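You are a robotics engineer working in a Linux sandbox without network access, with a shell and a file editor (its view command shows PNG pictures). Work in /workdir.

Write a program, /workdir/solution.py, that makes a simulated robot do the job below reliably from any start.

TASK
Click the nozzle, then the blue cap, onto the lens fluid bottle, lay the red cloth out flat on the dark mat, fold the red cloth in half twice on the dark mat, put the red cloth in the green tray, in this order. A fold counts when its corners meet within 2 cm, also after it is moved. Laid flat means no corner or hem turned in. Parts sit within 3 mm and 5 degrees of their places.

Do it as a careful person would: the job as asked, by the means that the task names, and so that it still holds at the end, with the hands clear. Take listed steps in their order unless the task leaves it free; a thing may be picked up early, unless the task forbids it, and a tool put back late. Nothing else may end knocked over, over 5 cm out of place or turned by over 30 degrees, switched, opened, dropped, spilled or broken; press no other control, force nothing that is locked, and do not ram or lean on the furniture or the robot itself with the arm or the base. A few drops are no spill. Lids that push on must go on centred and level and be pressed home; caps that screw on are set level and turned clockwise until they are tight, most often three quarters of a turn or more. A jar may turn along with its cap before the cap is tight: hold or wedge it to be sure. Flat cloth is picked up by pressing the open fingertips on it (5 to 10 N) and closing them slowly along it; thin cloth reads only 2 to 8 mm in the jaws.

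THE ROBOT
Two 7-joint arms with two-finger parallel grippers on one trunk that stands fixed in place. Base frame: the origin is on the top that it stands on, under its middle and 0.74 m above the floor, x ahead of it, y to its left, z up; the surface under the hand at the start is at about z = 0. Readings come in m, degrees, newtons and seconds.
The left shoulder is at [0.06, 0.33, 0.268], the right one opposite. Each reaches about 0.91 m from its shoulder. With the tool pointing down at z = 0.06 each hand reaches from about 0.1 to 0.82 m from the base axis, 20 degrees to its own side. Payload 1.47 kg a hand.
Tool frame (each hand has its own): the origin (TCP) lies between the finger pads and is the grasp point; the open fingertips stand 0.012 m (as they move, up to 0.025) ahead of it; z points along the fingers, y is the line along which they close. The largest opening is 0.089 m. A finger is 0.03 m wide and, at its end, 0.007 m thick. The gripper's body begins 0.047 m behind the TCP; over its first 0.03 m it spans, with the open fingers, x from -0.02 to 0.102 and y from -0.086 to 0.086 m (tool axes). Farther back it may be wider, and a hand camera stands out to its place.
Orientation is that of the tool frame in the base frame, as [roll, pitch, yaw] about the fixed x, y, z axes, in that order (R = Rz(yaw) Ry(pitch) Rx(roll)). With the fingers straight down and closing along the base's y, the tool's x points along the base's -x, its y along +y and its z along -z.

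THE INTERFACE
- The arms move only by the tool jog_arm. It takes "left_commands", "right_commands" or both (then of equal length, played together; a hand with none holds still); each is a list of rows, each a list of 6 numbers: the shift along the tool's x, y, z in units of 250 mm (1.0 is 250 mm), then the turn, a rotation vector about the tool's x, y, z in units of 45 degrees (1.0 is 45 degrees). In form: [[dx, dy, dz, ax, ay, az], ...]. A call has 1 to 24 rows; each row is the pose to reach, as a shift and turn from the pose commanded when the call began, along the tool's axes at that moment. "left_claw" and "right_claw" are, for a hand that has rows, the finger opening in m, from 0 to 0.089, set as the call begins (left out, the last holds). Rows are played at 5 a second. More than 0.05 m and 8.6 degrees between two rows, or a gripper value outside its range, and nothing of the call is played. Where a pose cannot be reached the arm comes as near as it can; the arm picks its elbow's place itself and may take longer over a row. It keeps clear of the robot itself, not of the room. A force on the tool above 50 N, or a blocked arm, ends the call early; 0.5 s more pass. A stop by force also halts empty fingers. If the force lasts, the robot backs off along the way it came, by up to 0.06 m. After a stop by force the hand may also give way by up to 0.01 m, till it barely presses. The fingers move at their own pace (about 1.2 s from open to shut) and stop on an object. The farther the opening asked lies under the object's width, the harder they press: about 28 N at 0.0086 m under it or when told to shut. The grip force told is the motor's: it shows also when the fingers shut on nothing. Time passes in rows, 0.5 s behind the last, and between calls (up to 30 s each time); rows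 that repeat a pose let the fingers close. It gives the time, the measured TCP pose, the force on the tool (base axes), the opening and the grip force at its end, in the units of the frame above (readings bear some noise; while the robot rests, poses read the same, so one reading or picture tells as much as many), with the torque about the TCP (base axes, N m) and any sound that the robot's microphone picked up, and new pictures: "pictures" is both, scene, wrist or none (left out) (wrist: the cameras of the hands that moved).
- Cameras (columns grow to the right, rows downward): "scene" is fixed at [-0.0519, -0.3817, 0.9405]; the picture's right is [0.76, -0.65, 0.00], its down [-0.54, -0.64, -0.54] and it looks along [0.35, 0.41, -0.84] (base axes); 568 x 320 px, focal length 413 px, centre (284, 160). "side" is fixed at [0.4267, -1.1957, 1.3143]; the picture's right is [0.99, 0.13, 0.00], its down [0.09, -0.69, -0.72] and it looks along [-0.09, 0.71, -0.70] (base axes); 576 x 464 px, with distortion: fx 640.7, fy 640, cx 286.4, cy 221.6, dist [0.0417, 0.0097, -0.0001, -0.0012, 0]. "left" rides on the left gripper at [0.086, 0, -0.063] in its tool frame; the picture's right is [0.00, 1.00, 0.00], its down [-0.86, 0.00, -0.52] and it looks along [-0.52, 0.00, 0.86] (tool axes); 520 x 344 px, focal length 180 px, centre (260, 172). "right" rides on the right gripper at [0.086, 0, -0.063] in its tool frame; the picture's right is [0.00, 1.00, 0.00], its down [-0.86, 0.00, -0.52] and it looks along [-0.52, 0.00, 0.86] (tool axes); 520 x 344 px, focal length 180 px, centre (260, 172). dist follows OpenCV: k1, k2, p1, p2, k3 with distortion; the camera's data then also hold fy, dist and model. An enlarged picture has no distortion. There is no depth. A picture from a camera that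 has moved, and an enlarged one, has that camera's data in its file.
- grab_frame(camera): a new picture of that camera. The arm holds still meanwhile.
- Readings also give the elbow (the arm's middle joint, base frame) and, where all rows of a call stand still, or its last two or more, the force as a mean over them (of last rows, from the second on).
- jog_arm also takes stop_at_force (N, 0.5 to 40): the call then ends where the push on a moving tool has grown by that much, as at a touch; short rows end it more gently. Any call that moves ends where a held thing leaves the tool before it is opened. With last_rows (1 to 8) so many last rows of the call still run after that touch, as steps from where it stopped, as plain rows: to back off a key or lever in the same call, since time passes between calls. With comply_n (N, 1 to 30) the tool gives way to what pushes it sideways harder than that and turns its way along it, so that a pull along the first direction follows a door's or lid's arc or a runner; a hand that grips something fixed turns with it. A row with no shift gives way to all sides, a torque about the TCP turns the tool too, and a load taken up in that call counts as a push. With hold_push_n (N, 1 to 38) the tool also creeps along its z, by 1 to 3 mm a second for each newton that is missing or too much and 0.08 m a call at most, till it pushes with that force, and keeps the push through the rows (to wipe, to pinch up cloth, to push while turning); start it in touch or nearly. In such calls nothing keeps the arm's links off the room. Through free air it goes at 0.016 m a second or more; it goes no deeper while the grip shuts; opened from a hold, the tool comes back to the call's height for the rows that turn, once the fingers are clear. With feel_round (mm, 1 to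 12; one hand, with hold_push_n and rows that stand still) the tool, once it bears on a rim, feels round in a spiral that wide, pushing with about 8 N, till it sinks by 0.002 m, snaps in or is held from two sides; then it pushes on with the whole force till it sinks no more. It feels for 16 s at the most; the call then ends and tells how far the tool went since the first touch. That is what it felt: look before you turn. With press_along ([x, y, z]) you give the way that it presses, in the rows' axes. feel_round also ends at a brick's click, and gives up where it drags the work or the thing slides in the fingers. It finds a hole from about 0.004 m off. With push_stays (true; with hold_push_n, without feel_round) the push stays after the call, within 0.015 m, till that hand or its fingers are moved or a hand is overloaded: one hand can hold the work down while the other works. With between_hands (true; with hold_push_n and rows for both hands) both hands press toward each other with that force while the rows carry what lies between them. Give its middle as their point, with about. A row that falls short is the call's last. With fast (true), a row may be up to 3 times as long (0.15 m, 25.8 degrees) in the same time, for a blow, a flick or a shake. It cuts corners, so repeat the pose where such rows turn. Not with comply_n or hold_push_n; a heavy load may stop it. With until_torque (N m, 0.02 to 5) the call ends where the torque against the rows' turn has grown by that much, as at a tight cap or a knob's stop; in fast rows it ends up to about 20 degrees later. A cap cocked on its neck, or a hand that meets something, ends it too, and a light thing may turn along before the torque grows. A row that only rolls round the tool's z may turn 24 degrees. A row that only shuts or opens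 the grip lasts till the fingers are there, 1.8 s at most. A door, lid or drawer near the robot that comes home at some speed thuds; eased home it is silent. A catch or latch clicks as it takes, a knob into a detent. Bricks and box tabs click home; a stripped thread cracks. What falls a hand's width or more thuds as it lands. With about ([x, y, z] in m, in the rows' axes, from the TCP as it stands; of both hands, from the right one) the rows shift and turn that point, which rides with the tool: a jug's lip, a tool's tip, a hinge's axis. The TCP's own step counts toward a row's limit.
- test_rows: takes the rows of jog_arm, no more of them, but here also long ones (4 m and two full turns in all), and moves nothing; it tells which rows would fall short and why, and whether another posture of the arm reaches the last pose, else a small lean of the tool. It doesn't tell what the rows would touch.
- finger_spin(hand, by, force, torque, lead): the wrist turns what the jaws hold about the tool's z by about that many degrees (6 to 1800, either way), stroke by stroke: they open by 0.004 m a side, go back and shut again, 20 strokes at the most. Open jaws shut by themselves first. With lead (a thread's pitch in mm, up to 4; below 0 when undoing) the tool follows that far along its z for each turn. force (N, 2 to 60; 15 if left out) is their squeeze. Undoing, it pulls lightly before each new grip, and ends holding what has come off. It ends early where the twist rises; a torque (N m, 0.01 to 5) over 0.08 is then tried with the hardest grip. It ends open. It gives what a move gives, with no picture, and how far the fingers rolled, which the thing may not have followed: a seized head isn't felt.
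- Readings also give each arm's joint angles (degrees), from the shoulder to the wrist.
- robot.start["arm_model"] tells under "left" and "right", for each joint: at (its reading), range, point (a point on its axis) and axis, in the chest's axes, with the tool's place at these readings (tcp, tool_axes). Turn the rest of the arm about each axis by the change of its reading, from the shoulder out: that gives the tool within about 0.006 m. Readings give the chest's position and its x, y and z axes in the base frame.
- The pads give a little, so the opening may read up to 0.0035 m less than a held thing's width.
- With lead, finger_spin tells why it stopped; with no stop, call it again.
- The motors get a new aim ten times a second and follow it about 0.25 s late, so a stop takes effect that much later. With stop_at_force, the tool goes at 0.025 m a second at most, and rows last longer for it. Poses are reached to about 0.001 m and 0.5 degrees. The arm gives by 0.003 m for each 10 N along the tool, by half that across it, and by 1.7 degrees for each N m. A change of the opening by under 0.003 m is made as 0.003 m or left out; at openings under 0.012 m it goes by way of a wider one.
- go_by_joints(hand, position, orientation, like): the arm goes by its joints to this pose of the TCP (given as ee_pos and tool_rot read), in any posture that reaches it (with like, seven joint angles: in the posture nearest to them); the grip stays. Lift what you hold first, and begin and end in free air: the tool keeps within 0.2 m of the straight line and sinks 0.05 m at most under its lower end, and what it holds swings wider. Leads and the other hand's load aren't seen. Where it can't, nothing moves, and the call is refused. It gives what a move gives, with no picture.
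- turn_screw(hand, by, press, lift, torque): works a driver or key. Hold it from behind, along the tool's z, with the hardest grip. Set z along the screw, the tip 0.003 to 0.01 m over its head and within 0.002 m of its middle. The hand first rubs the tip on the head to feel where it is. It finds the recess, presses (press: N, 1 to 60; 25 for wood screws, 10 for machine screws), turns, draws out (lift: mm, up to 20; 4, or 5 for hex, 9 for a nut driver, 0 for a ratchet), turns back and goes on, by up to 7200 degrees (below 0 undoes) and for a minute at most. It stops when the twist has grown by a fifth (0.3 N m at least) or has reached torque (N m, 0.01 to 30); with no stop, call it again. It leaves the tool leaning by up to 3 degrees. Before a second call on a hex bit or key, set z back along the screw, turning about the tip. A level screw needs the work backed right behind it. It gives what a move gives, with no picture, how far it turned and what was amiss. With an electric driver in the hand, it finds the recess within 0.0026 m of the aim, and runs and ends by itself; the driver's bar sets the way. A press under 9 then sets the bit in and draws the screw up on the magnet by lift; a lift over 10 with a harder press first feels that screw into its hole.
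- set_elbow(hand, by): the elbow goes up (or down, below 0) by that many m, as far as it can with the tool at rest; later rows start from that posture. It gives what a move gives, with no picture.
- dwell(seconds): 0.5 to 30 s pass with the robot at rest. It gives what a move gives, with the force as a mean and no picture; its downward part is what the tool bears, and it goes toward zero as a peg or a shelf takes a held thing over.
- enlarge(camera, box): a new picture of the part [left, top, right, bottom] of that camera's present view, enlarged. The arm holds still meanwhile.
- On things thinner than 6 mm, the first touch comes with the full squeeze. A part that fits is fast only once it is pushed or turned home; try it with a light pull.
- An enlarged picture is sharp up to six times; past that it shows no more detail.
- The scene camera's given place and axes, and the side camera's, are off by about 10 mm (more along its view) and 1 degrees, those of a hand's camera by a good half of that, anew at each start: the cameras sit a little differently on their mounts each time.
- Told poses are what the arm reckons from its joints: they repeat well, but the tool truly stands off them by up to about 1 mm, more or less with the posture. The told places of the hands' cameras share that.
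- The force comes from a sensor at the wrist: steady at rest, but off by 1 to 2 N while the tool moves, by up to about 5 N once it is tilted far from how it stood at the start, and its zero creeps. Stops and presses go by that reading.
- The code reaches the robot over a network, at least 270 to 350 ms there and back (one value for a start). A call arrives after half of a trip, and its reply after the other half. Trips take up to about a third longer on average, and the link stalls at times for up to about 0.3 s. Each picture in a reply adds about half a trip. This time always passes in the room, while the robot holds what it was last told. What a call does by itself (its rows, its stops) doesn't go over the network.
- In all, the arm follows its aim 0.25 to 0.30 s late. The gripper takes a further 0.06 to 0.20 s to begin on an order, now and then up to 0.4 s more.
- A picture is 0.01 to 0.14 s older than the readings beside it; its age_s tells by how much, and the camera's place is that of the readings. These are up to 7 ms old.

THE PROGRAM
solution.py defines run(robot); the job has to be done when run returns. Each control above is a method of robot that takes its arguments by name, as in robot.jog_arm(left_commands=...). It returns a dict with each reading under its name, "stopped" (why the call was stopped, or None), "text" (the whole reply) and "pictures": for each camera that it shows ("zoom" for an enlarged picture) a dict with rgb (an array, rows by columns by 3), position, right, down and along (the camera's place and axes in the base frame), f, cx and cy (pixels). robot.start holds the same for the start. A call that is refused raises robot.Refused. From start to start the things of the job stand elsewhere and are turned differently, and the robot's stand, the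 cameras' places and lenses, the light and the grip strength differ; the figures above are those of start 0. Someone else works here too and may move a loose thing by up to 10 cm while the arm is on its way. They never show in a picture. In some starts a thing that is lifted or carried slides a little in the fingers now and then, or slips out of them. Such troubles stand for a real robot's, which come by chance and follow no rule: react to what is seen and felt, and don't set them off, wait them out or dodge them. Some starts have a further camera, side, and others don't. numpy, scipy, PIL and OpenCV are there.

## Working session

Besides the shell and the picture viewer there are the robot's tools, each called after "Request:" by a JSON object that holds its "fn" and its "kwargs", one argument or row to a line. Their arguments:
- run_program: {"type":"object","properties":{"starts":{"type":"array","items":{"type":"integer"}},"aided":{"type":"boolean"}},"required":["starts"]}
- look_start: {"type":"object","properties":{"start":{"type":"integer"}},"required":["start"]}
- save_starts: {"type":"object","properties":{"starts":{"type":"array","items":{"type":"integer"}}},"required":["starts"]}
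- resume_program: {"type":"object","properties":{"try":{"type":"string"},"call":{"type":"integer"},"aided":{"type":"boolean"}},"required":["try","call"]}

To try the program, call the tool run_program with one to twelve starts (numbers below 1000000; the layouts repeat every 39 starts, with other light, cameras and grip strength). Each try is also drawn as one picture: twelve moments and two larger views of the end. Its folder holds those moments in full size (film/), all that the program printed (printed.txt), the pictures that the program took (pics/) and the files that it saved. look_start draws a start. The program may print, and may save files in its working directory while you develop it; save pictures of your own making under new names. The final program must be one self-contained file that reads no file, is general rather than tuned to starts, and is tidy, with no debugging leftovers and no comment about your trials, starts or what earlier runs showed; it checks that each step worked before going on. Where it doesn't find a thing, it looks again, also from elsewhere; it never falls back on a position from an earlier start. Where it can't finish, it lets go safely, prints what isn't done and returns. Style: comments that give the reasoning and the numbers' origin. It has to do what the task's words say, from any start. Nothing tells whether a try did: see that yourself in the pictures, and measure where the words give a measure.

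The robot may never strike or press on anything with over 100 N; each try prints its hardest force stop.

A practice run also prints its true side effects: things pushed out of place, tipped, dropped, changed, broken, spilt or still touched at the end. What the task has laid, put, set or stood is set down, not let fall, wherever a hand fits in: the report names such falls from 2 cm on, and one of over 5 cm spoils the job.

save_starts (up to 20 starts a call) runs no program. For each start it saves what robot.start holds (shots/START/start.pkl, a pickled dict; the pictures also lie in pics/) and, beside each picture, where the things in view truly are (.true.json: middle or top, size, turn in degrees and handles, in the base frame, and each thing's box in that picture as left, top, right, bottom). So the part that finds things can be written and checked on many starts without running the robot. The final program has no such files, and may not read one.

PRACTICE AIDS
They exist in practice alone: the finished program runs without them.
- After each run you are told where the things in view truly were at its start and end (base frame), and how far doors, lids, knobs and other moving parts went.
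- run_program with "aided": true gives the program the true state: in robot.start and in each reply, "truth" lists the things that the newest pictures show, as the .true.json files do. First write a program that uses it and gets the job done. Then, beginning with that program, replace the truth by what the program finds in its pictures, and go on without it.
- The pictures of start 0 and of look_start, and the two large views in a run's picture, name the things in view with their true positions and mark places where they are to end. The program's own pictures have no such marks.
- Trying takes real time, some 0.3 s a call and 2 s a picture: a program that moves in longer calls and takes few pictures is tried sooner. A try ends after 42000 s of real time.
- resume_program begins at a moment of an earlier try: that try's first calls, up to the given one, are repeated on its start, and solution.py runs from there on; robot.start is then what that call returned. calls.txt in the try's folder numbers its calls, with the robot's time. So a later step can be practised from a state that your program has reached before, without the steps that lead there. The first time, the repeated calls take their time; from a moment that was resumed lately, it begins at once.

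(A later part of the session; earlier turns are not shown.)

View /workdir/views/s.png

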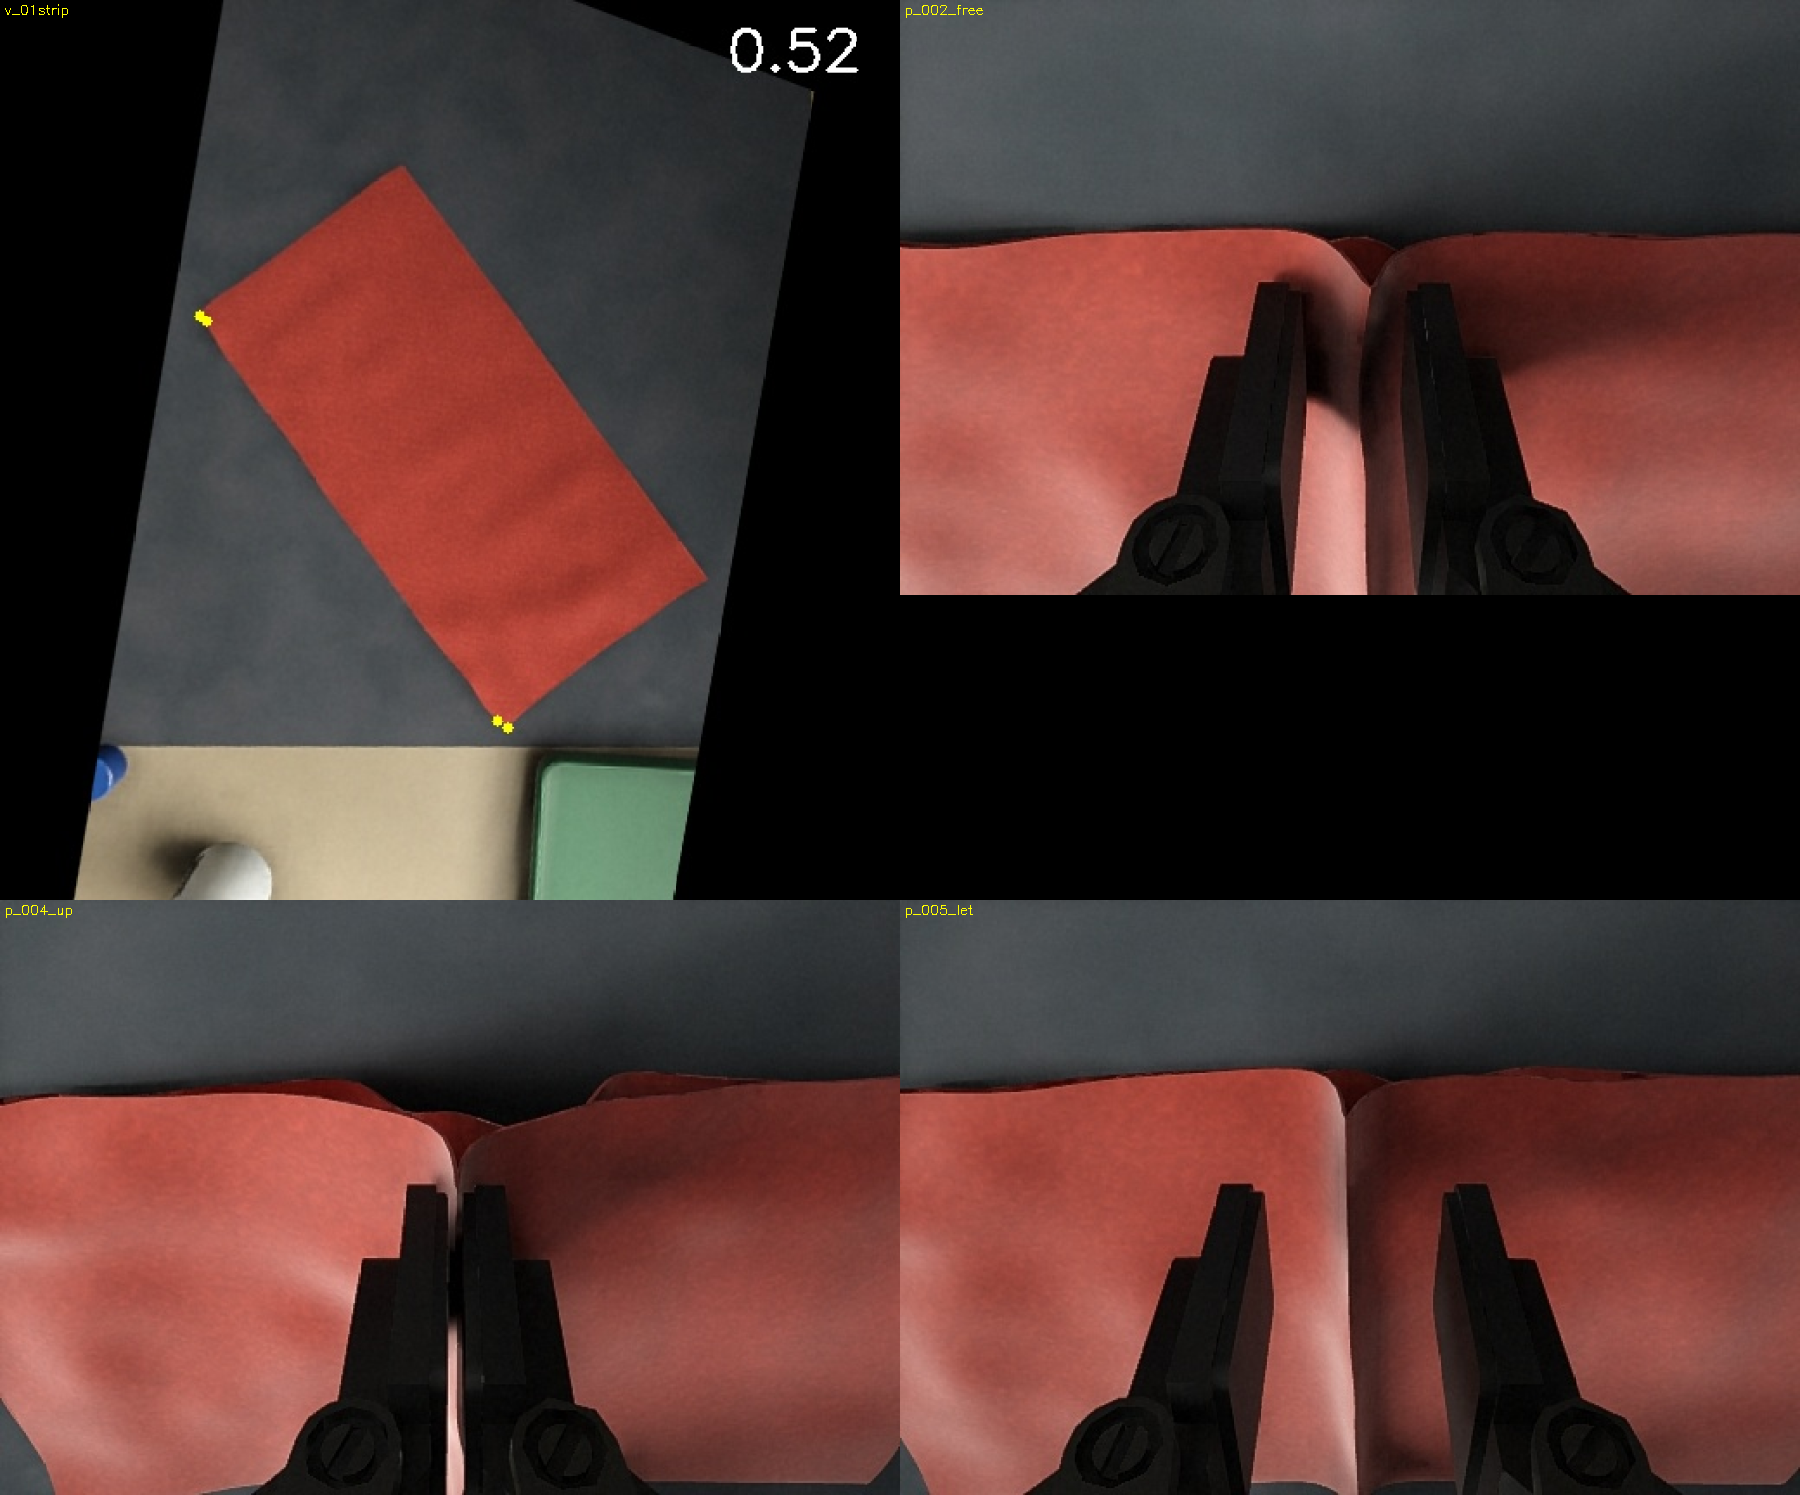

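```bash
cd /workdir && wc -l dev/*.py | tail -50 && cat dev/fold.py
```

```text
   247 dev/fold_v7.py
   265 dev/fold_v8.py
   248 dev/fold_v9.py
    96 dev/hooks.py
    92 dev/lib0.py
    65 dev/main.py
    60 dev/main_v1.py
    64 dev/main_v2.py
   233 dev/motion.py
   215 dev/motion_v4.py
   410 dev/old_cloth.py
    34 dev/r10.py
    17 dev/r11.py
    46 dev/r12.py
     9 dev/r13.py
    26 dev/r14.py
    57 dev/r15.py
    48 dev/r16.py
    34 dev/r17.py
    37 dev/r18.py
    42 dev/r19.py
    52 dev/r20.py
    78 dev/r21.py
     2 dev/r22.py
    40 dev/r23.py
    28 dev/r24.py
    44 dev/r25.py
    45 dev/r26.py
    25 dev/r27.py
    27 dev/r28.py
    26 dev/r29.py
     3 dev/r6.py
     9 dev/r7.py
    27 dev/r8.py
    43 dev/r9.py
    21 dev/res.py
    20 dev/res2.py
    78 dev/space.py
    75 dev/space_v4.py
   137 dev/things.py
   226 dev/vision.py
    37 dev/x1.py
    18 dev/x2.py
    34 dev/x3.py
    56 dev/x4.py
   133 dev/x5.py
   110 dev/x6.py
    69 dev/x7.py
    34 dev/xbase.py
 12078 total


class Folder(ClothWork):
    """Folds the flat cloth twice and takes it to the tray.

    Each fold pinches the middle line at both ends and lifts it: the halves then hang face to face,
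    corner on corner, and are drawn down onto the mat together.
    """

    def __init__(self, bench):
        super().__init__(bench)
        self.loose = []     # where the cloth's own corners lie while it is folded

    def fold_path(self, poses, ridge, end, thickness, tilt):
        """Two-hand poses that lift a pinched ridge, turn it to an azimuth and lay it down at `end`.

        Where the layers bend out of the jaws, the upper ones take the shorter way and so stick out
        behind. The fingers are therefore tipped back at the end, which lessens that bend.
        """
        way, turn, middle = heading(ridge - 90), wrap(ridge - bearing(poses)), midpoint(poses)
        hang = [carried(poses, middle + (end - way * 0.235 - middle) * t, 0.20, turn * t) for t in np.linspace(0, 1, 4)]
        # The fingertips' distance before the ridge's last place, their height and their share of the tilt.
        lay = ((0.235, 0.165, 0), (0.225, 0.135, 0), (0.16, 0.115, 0), (0.065, thickness + 0.03, 1), (0.022, thickness + 0.003, 1))
        lay = lay_variant(thickness)  #DEV
        lay = [{hand: tipped(pose, -way * tilt * share, height) for hand, pose in carried(poses, end - way * before, 0, turn).items()}
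               for before, height, share in lay]
        # Going on a little with the jaws ajar, the rear finger brushes the ridge down.
        return hang, lay, {hand: pose.but(xy=pose.xy + way * 0.033, z=pose.z + 0.004) for hand, pose in lay[-1].items()}

    def lay_fold(self, poses, ridge, end, thickness, tilt):
        bench, way = self.bench, heading(ridge - 90)
        hang, lay, brush = self.fold_path(poses, ridge, end, thickness, tilt)
        hang = trial_lays(self, poses, ridge, end, thickness, tilt, hang)  #DEV
        self.carry(hang + lay[:1], speed=0.1, turn=25, rest=3)
        offsets(self, "hung", way)  #DEV
        self.carry(lay[1:], speed=0.12, turn=30, rest=1)
        offsets(self, "laid", way)  #DEV
        bench.stay(HANDS, 2, claw=0.022)
        bench.move(by_hand([brush, carried(brush, midpoint(brush), 0.09)]), speed=0.08)
        bench.move(above(carried(hang[-1], midpoint(brush) - way * 0.04, CLEAR)))
        offsets(self, "released", way)  #DEV
        self.room.things["cloth"] = end - way * SIDE / 4
        return way

    def strip_places(self):
        """Ridge azimuths and places for the first fold that keep the strip on the mat and free, best first."""
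        mat, places = self.room.mat, []
        # The strip is left aslant, so that for the second fold the hands stand side by side.
        for ridge in (105, 115, 125, 133):
            for middle in mat.middle + np.mgrid[-0.04:0.09:0.02, -0.09:0.08:0.02].reshape(2, -1).T:
                strip = Rectangle(middle, ridge, (SIDE, SIDE / 2))
                rim = np.linspace(strip.corners(), np.roll(strip.corners(), 1, axis=0), 6)
                if mat.outside(rim).max() < -0.015 and self.room.tray.outside(rim).min() > 0.025 \
                        and strip.outside(self.room.things["bottle"]) > 0.06:
                    places.append((dist(middle, (0.41, 0.14)) + abs(ridge - 125) / 300, ridge, middle))
        return [(ridge, middle + heading(ridge - 90) * SIDE / 4) for _, ridge, middle in sorted(places, key=lambda p: p[0])]

    def plan_strip(self, shape, tilt):
        """Grips, ridge azimuth and place for the first fold, or None."""
        grips = []
        for side in range(4):
            start, end = shape.lane(side, 0.5)
            across = unit(end - start)
            first, last = shape.span(start, end)
            ends = [start + across * run for run in (last - 0.015, first + 0.015)]
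            for flips in ((0, 180), (180, 180), (0, 0), (180, 0)):
                poses = {hand: astride(hand, xy, azimuth(across) + flip) for hand, xy, flip in zip(HANDS, ends, flips)}
                if abs(wrap(azimuth(across) - 115)) < 70 and self.grip_room(poses) > 0.002:
                    grips.append(poses)
        for ridge, end in self.strip_places():
            for poses in sorted(grips, key=lambda poses: abs(wrap(bearing(poses) - ridge))):
                hang, lay, brush = self.fold_path(poses, ridge, end, 0.006, tilt)
                if all(self.path_room([step]) > 0.001 for step in (brush, lay[0], lay[2], hang[0])):
                    return poses, ridge, end
        return None

    def fold_once(self, shape):
        """Fold the flat cloth to a strip; returns the direction of its closed edge, or None."""
        for tilt in (35, 20, 0):
            plan = self.plan_strip(shape, tilt)
            if plan is not None:
                break
        else:
            return None
        poses, ridge, end = plan
        LOG("FOLD1", ridge, end, round(bearing(poses)), "tilt", tilt); sort_corners(self, shape, poses)  #DEV
        mark(self, [p.xy for p in poses.values()], "fold1")  #DEV
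        if not self.take_ridge(poses, [0.0008] * 4):
            return None
        self.room.ridge = float(np.clip(min(map(self.bench.opening, HANDS)), 0.0018, 0.0024))
        self.carry([carried(poses, midpoint(poses), 0.10)], speed=0.1, rest=1)
        offsets(self, "tent", heading(bearing(poses) - 90))  #DEV
        return self.lay_fold(carried(poses, midpoint(poses), 0.10, wider=0.003), ridge, end, 0.006, tilt)

    def take_ridge(self, poses, least):
        """Pinch with both hands until each holds a ridge, the right one at least as thick as told for that try.

        From 6 mm on, a piece of cloth is wedged flat across the jaws. The hands try again on the very
        spot, where the cloth has a crease by then; a new look would only add another beside it.
        """
        bench, push = self.bench, 7
        self.hover(poses)
        for thickness in least:
            self.set_on(poses, RIDGE)
            bench.stay(HANDS, 3, hold_push_n=push)
            self.draw_in(poses, push)
            if len(self.shut(HANDS)) < 2:
                push = min(push + 4, 15)
            elif max(map(bench.opening, HANDS)) < 0.006 and bench.opening("right") >= thickness:
                return True
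            self.let_out(HANDS, opening=RIDGE + 0.004)
        self.withdraw(HANDS)
        return False

    def plan_packet(self, poses, tilt):
        """Ridge azimuth and place for the second fold, so that the packet faces a free way to the tray."""
        mat, tray, options = self.room.mat, self.room.tray, []
        for ridge in range(-10, 50, 5):
            way = heading(ridge - 90)
            for middle in mat.middle + np.mgrid[-0.10:0.14:0.03, -0.15:0.12:0.03].reshape(2, -1).T:
                packet = Rectangle(middle, ridge, (SIDE / 2, SIDE / 2))
                end, course = middle + way * SIDE / 4, azimuth(tray.middle - middle)
                route = np.linspace(middle - way * 0.12, tray.middle, 12)
                if mat.outside(packet.corners()).max() > -0.015 or tray.outside(end) < 0.09 or mat.outside(route[0]) > 0:
                    continue
                near = np.linalg.norm(route - self.room.things["bottle"], axis=1).min()
                cost = abs(wrap(course - azimuth(way))) + 0.5 * abs(wrap(course - tray.yaw, 90)) \
                    + 40 * dist(middle, tray.middle) + 2000 * max(0, 0.14 - near) + 1.3 * max(0, 25 - ridge)
                options.append((cost, ridge, end))
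        for cost, ridge, end in sorted(options, key=lambda option: option[0]):
            hang, lay, brush = self.fold_path(poses, ridge, end, 0.012, tilt)
            if all(self.path_room([step]) > 0.002 for step in [brush] + lay[::-1] + hang):
                LOG("PACKET cost %.0f" % cost, ridge, end, "turn %.0f" % wrap(azimuth(tray.middle - end) - ridge + 90), "tilt", tilt)  #DEV
                return ridge, end, 0.012, tilt
        return None

    def strip_line(self, shape, closed, share=0.5):
        """The middles of the strip's open and closed edge."""
        start, end = shape.lane(self.closed_side(shape, closed), share)
        return [start + unit(end - start) * run for run in shape.span(start, end)]

    def strip_grips(self, shape, closed, inset=0.013):
        """(room, grips) across the strip's middle: the left hand at its closed edge, the right at its open one."""
        hem, edge = self.strip_line(shape, closed)
        across, options = unit(edge - hem), []
        for lean, flip in np.ndindex(6, 2):
            # The hands stand only 0.14 m apart, so the left one leans away.
            poses = {"left": astride("left", edge - across * 0.015, azimuth(across), -across * (2 + 4 * lean)),
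                     "right": astride("right", hem + across * inset, azimuth(across) + 180 * flip)}
            room = self.grip_room(poses)
            options.append((min(room, 0.008) - lean / 1000 + flip / 2000, room, poses))
        return max(options, key=lambda option: option[0])[1:]

    def fold_again(self, shape, closed):
        """Fold the strip to a packet; returns the direction of the new closed edge, or None if the grip was poor."""
        room, poses = self.strip_grips(shape, closed)
        plan = next(filter(None, (self.plan_packet(poses, tilt) for tilt in (40, 25, 15, 0))), None)
        LOG("FOLD2", "room %.3f" % room, "lean", [p.lean.round() for p in poses.values()], "ridge %.0f" % bearing(poses)); sort_corners(self, shape, poses)  #DEV
        if room < -0.003 or plan is None:
            raise Setback("the hands have no room at the strip")
        mark(self, [p.xy for p in poses.values()], "fold2"); V.strip = (shape, closed)  #DEV
        # Often the jaws squeeze the inner layer out of the ridge at the open edge; the opening tells.
        # With all of it in the jaws they read twice as much as for one layer, with its tip a quarter more.
        if not self.take_ridge(poses, self.room.ridge * np.repeat((1.7, 1.45, 1.2), (5, 3, 4))):
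            return None
        self.carry([carried(poses, midpoint(poses), 0.085)], speed=0.08, rest=1)
        offsets(self, "tent", heading(bearing(poses) - 90))  #DEV
        return self.lay_fold(poses, *plan)

    def view_strip(self, closed):
        shape = self.view(tag="strip")
        self.loose = list(np.roll(shape.corners, -self.closed_side(shape, closed), axis=0)[2:])
        return shape

    def view_packet(self, front):
        shape = self.view(tag="packet")
        # The hems that the right hand held lie on the packet's right side, as it faces forward.
        self.loose = [min(shape.corners, key=lambda corner: corner @ (front + left_of(front)))]
        return shape

    def fold_twice(self, shape):
        """Fold the flat cloth to a packet; returns its shape and the direction of its closed edge."""
        self.loose = []
        closed = self.fold_once(shape)
        if closed is None:
            raise Setback("the first fold could not be picked up")
        for count in range(3):
            shape = self.view_strip(closed)
            result(self, shape, "strip" if count == 0 else "again")  #DEV
            if not shape.is_strip(0.004 if count else 0.0):
                raise Setback("the first fold is askew")
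            try:
                front = self.fold_again(shape, closed)
            except Setback as setback:
                print("Trying again:", setback)
                continue
            if front is not None:
                return self.view_packet(front), front
        raise Setback("the strip could not be picked up")

    @staticmethod
    def closed_side(shape, front):
        return max(range(4), key=lambda side: unit(np.diff(shape.lane(side, 0.5), axis=0)[0]) @ front)

    def tray_path(self, grip, front, length, tilt):
        """Poses that draw a packet, held at its front and so long behind the grip, low over the tray's rim."""
        tray, way = self.room.tray, unit(self.room.tray.middle - grip.xy)
        turn, path = wrap(azimuth(way) - azimuth(front)), []
        for xy in np.linspace(grip.xy, tray.middle + way * (length / 2 - 0.018), 16)[1:]:
            # Lower than 0.08 m the packet snags on the rim and takes the light tray along.
            run, coming = dist(xy, grip.xy), (xy - tray.middle) @ way < 0
            z = min(0.05 + run * 0.6, np.interp(tray.outside(xy), (-0.1, -0.04), (0.05, 0.10)) if coming else 0.05)
            pose = Pose(xy, z, grip.yaw + turn * (1 - np.exp(-run / 0.1)))
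            path.append(self.room.off_wall("right", tipped(pose, -way * tilt * min(run / 0.15, 1), z - FINGERTIP)))
        return path[:-1] + [path[-1].but(z=path[-1].z - 0.005)], way

    def to_tray(self, shape, front, depth=0.02):
        """Take the packet by the middle of its closed edge and draw it into the tray; returns that way, or None."""
        bench, hand = self.bench, "right"
        back, edge = shape.lane(self.closed_side(shape, front), 0.5)
        front = unit(edge - back)
        first, last = shape.span(back, edge)
        opening, options = 0.03, []
        for turn, tilt in itertools.product((90, -90), (35, 20, 0)):
            # One finger stands off the cloth and scoops the edge up against the other, which stays where it is.
            pose = astride(hand, back + front * (last - depth + opening / 2), azimuth(front) + turn, -front * 10)
            shut = pose.but(xy=pose.xy - front * (opening - 0.0055) / 2)
            path, way = self.tray_path(shut, front, (shut.xy - back) @ front - first, tilt)
            room = min(self.room.margin({hand: step}) for step in [pose] + path)
            options.append((min(room, 0.003) + room / 100 + tilt / 20000, room, pose, shut, path, way, tilt))
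        _, room, pose, shut, path, way, tilt = max(options, key=lambda option: option[0])
        mark(self, [pose.xy], "carry"); LOG("CARRY room %.3f" % room, "tilt", tilt, "lean", path[-1].lean)  #DEV
        if room < -0.005:
            return None
        offsets(self, "c0", front)  #DEV
        self.hover({hand: pose})
        self.set_on({hand: pose}, opening, 0.018)
        bench.stay([hand], 2, hold_push_n=4)
        for share in (0.5, 1.0):
            bench.move({hand: pose.toward(shut, share).but(z=bench.aim[hand].z)},
                       rest=1, hold_push_n=4, claw=opening - share * (opening - 0.0055))
        if not self.shut([hand]):
            self.unpinch([hand])
            return None
        offsets(self, "c1", front)  #DEV
        self.carry([{hand: step} for step in path], speed=0.06, rest=1)
        offsets(self, "c2", way)  #DEV
        bench.stay([hand], 2, claw=0.022)
        clear = path[-1].but(xy=path[-1].xy + way * 0.02, z=path[-1].z + 0.002)
        bench.move({hand: [self.room.off_wall(hand, step) for step in (clear, clear.but(z=CLEAR, lean=(0, 0)))]}, speed=0.1)
        offsets(self, "c3", way)  #DEV
        self.room.things["cloth"] = path[-1].xy - way * 0.06
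        return way

    def stow(self, shape, front):
        """Put the packet in the tray; returns its shape there."""
        self.bench.find_tray()
        for depth in (0.02, 0.026, 0.032):
            way = self.to_tray(shape, front, depth)
            shape = self.view_packet(front if way is None else way)
            if way is not None:
                result(self, shape, "tray")  #DEV
                return shape
        raise Setback("the packet could not be picked up")
```

```bash
cd /workdir && cat dev/cloth.py dev/main.py
```

```text
# The cloth bends in lengths of about 15 mm. Fingers set this far apart raise a sharp ridge even when
# they stand 7 mm off; from 50 mm a piece may wedge flat across the jaws, and at 34 mm none rises.
RIDGE = 0.043


def midpoint(poses):
    return (poses["left"].xy + poses["right"].xy) / 2


def bearing(poses):
    """Azimuth of the line from the right hand to the left."""
    return azimuth(poses["left"].xy - poses["right"].xy)


def width(poses):
    return dist(poses["left"].xy, poses["right"].xy)


def carried(poses, middle, z, turn=0.0, wider=0.0):
    """Two hands moved as one body: turned about their middle, which goes to a new place."""
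    spin = np.array([heading(turn), left_of(heading(turn))]).T
    offsets = {hand: spin @ (pose.xy - midpoint(poses)) for hand, pose in poses.items()}
    return {hand: Pose(middle + offsets[hand] + unit(offsets[hand]) * wider / 2, z, pose.yaw + turn, spin @ pose.lean)
            for hand, pose in poses.items()}


def tipped(pose, lean, height):
    """The hand leant further about its fingertips, which go to this height."""
    leant = pose.but(lean=pose.lean + lean)
    p = np.array([*(pose.p + FINGERTIP * pose.R[:, 2])[:2], height]) - FINGERTIP * leant.R[:, 2]
    return leant.but(xy=p, z=p[2])


def upright(poses):
    """The hands stood up straight over their fingertips."""
    return {hand: pose.but(xy=pose.xy + FINGERTIP * pose.R[:2, 2], lean=(0, 0)) for hand, pose in poses.items()}


def eased(poses):
    """The poses, leant as far as the arms need to reach them and to keep clear of each other."""
    poses = {hand: within_reach(hand, pose) for hand, pose in poses.items()}
    if len(poses) < 2:
        return poses
    # It is the wrist of the arm that is stretched out the more that can keep back.
    hand = "right" if arm_radius("right", poses["right"].xy) > arm_radius("left", poses["left"].xy) - 0.15 else "left"
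    pose, other = poses[hand], body(OTHER[hand], poses[OTHER[hand]])
    way = heading(arm_azimuth(hand, pose.xy) + (25 if hand == "right" else -10))
    for lean in range(0, 25, 3):
        leant = tipped(pose, way * lean, pose.z + FINGERTIP * pose.R[2, 2])
        if gap(other, body(hand, leant)) > (0.008 if hand == "right" else 0.025):
            break
    return {**poses, hand: leant}


def above(poses):
    """Where hands come to their grips and leave them: high over them, and close hands 6 cm farther apart."""
    if len(poses) == 2:
        return eased(carried(poses, midpoint(poses), CLEAR, wider=np.clip(0.27 - width(poses), 0, 0.06)))
    return {hand: within_reach(hand, pose.but(z=CLEAR)) for hand, pose in poses.items()}


def by_hand(steps):
    """A list of steps, each with a pose for every hand at work, as a list of poses for each hand."""
    steps = [eased(step) for step in steps]
    return {hand: [step[hand] for step in steps] for hand in steps[0]}


def strain(poses):
    """A small cost for leaning and for wrists far from the middle of their range, in m of room."""
    return sum(np.linalg.norm(pose.lean) / 5000 + abs(pose.yaw - arm_azimuth(hand, pose.xy)) / 100000
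               for hand, pose in poses.items())


class ClothWork:
    """What all work on the cloth needs: seeing it, pinching it and letting it go."""

    def __init__(self, bench):
        self.bench, self.room = bench, bench.room
        self.trail = []

    def view(self, tag=""):
        """The cloth's shape, from above and enlarged."""
        bench, mat = self.bench, self.room.mat
        around = self.room.things["cloth"]
        for turn in (20, -25, 70, 0):
            hand = "right" if around[1] < mat.middle[1] - 0.24 else "left"
            yaw = arm_azimuth(hand, around) + (turn if hand == "left" else -turn)
            picture = bench.look(hand, around, 0.42, yaw)
            shape = find_cloth(picture, mat, around, 0.4, 0.002)
            if shape is None:
                around = mat.middle if hand == "right" else mat.middle - (0.1, 0.45)
                continue
            around = self.room.things["cloth"] = shape.middle
            if shape.whole:
                break
        if shape is None:
            raise Failed("the red cloth is nowhere in sight")
        picture = bench.close_up(hand, picture, at_height(shape.line, 0.002))
        shape = find_cloth(picture, mat, shape.middle, 0.26) or shape
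        label(self, shape, picture, hand, tag)  #DEV
        return shape

    def hover(self, poses):
        """Bring the hands over their grips, first the one with the freer way; a hand with none waits aside."""
        bench, over = self.bench, above(poses)

        def room(hand):
            return gap(body(hand, over[hand]), body(OTHER[hand], bench.aim[OTHER[hand]]))

        for hand in HANDS:
            if hand not in poses or (len(poses) == 2 and max(map(room, HANDS)) < 0.08):
                bench.park(hand)
        if not all(bench.go(hand, over[hand]) for hand in sorted(over, key=room, reverse=True)):
            raise Setback("a hand could not get over the cloth")

    def set_on(self, poses, opening, thickness=0.012):
        """Set the fingertips, opened so far, on the cloth."""
        low = {hand: pose.but(z=0.05) for hand, pose in poses.items()}
        self.bench.move(low, claw=opening, rest=1)
        if self.shortfall(low) > 0.008:
            self.withdraw(poses)
            raise Setback("a hand could not get down to the cloth")
        for hand, pose in poses.items():
            self.bench.touch(hand, pose, thickness)
        self.trail = [{hand: self.bench.aim[hand].but(z=0.05) for hand in HANDS}]

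    def shortfall(self, poses):
        return max(dist(self.bench.aim[hand].p, pose.p) for hand, pose in poses.items())

    def carry(self, steps, **options):
        """Take the held cloth through these steps. If the arms can't, it goes back the way it came and is let go."""
        self.bench.move(by_hand(steps), **options)
        off = [self.shortfall(eased(step)) for step in steps]
        if off[-1] < 0.012:
            self.trail += steps
            return
        back = [{hand: step[hand] for hand in steps[0]} for step in self.trail + steps[:int(np.argmin(off))]][::-1]
        self.bench.move(by_hand(back), speed=0.12)
        self.unpinch(list(steps[0]))
        raise Setback("the arms could not go all the way with the cloth")

    def nip(self, poses, opening, push, rows):
        """Set the open fingertips on the cloth, press for so many rows, and shut them; returns the hands that hold it."""
        self.set_on(poses, opening)
        if rows:
            self.bench.stay(poses, rows, hold_push_n=push)
        self.bench.stay(poses, 2, hold_push_n=push, claw=0.0055)
        return self.shut(poses)

    def pinch(self, poses, layered=False):
        """Pinch up the cloth under each hand; returns the hands that hold it.

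        A hand that gets nothing tries once more: wider, firmer and a little farther in. Where the
        cloth lies in layers, a hand tries until it has the top one alone; a firm push favours that.
        """
        held = self.nip(poses, 0.045, 6, 0)
        empty = {hand: pose.but(xy=pose.xy + 0.007 * unit(self.room.things["cloth"] - pose.xy))
                 for hand, pose in poses.items() if hand not in held}
        if empty:
            self.nip(empty, 0.06, 9, 2)
        for _ in range(4 * layered):
            thick = {hand: pose for hand, pose in poses.items()
                     if not 0.0006 < self.bench.opening(hand) < 1.12 * self.room.ridge}
            if thick:
                self.let_out(thick, opening=0.049)
                self.nip(thick, 0.045, 12, 3)
        return self.holding(poses)

    def draw_in(self, poses, push, steps=3, start=RIDGE, stop=0.0055):
        """Close the fingers in steps along the cloth, under a push that has built up before."""
        for opening in np.linspace(start, stop, steps + 1)[1:]:
            self.bench.move({hand: pose.but(z=self.bench.aim[hand].z) for hand, pose in poses.items()},
                            rest=1, hold_push_n=push, claw=opening)

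    def shut(self, hands):
        self.bench.stay(hands, claw=0.0)
        self.bench.shift(hands, up=0.02, speed=0.1, rest=1)
        LOG("PINCH", [(h, self.bench.opening(h), self.bench.reading[h + "_grasp_force"]) for h in hands])  #DEV
        return self.holding(hands)

    def holding(self, hands):
        # One layer of cloth reads about 1 mm in the jaws.
        return [hand for hand in hands if self.bench.opening(hand) > 0.0006]

    def let_out(self, hands, way=(0.0, 0.0), opening=0.055):
        """Open under a light push, the rear finger standing still: that draws the ridge out flat again."""
        bench, goals = self.bench, {}
        bench.move({hand: bench.aim[hand].but(z=FINGERTIP + 0.005) for hand in hands}, speed=0.1)
        bench.stay(hands, 2, hold_push_n=5)
        for hand in hands:
            pose = bench.aim[hand]
            jaws = heading(pose.yaw + 90)
            goals[hand] = pose.but(xy=pose.xy + jaws * 0.45 * opening * np.clip(1.6 * jaws @ way, -1, 1))
        bench.move(goals, speed=0.03, rest=2, claw=opening, hold_push_n=5)

    def unpinch(self, hands, way=(0.0, 0.0)):
        self.let_out(hands, way)
        self.withdraw(hands)

    def withdraw(self, hands):
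        self.bench.shift(hands, up=0.04, speed=0.1)
        self.bench.move(above({hand: self.bench.aim[hand] for hand in hands}), claw=OPEN)

    def grip_room(self, poses):
        """The least room that the hands have at these grips and on their way down; a hand with none waits aside."""
        waiting = self.bench.parking
        room = self.room.margin({**waiting, **poses})
        return min(room, self.room.margin({**waiting, **above(poses)}) + 0.005) if room > -0.01 else room

    def path_room(self, steps):
        """The least room that the hands, and the cloth that hangs between them, have along a path."""
        room = []
        for step in steps:
            line = np.linspace(step["left"].xy, step["right"].xy, 12)
            near = np.linalg.norm(line - self.room.things["bottle"], axis=1).min()
            room += [self.room.margin(eased(step)), near - 0.05 if step["left"].z < 0.35 else 1]
        return min(room)


def cloth_into_tray(bench, done):
    """Lay the cloth flat, fold it and stow it. A fold that comes out askew is opened and made anew."""
    flattener, folder = Flattener(bench), Folder(bench)
    for _ in range(10):
        del done[2:]
        shape = flattener.lay_flat(folder.loose)
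        done.append(STEPS[2])
        result(folder, shape, "flat")  #DEV
        try:
            shape, front = folder.fold_twice(shape)
            result(folder, shape, "packet")  #DEV
            if shape.box[1] < 0.175: probe_data(folder, shape, (-25, 14, 22, 30, 40, 80))  #DEV
            if redo(bench): raise Setback("redo")  #DEV
            if not shape.is_packet():
                raise Setback("the second fold is askew")
            done.append(STEPS[3])
            shape = folder.stow(shape, front)
            if not shape.is_packet() or bench.room.tray.outside(shape.line).max() > 0.005:
                raise Setback("the packet has slipped on its way to the tray")
            if again(bench): raise Setback("again")  #DEV
            return done.append(STEPS[4])
        except Setback as setback:
            print("Trying again:", setback)
    raise Failed("the cloth's corners would not meet")


def clear_hands(bench):
    """Set down whatever a hand still holds, and take both hands up and aside."""
    for hand in HANDS:
        try:
            if 0.0006 < bench.opening(hand) < 0.03:
                bench.touch(hand, bench.aim[hand])
                bench.stay([hand], 2, claw=0.045)
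            bench.rise([hand], max(CLEAR, bench.aim[hand].z))
        except bench.robot.Refused as refusal:
            print(f"The {hand} hand can't rise: {refusal}")
    for hand in HANDS:
        bench.park(hand)


STEPS = ("click the nozzle onto the bottle", "click the blue cap on", "lay the cloth out flat",
         "fold the cloth twice", "put the cloth in the tray")


def run(robot):
    robot = Spy(robot)  #DEV
    bench, done = Bench(robot), []
    try:
        bench.survey()
        assembler = Assembler(bench)
        for part, step in zip((NOZZLE, CAP), STEPS):
            if skip_assembly(bench): done.append(step); continue  #DEV
            assembler.fit(part)
            check(assembler, "DONE")  #DEV
            done.append(step)
        # The search for the cloth begins on the right hand's side of the table.
        bench.room.things["cloth"] = bench.room.mat.middle + (-0.1, -0.45)
        cloth_into_tray(bench, done)
    except (Failed, robot.Refused) as problem:
        print(f"Stopped: {problem}. Not done: {'; '.join(STEPS[len(done):])}.")
    except Exception: LOG("EXC", traceback.format_exc()); print("BUG")  #DEV
    clear_hands(bench)
    finish(bench)  #DEV
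```

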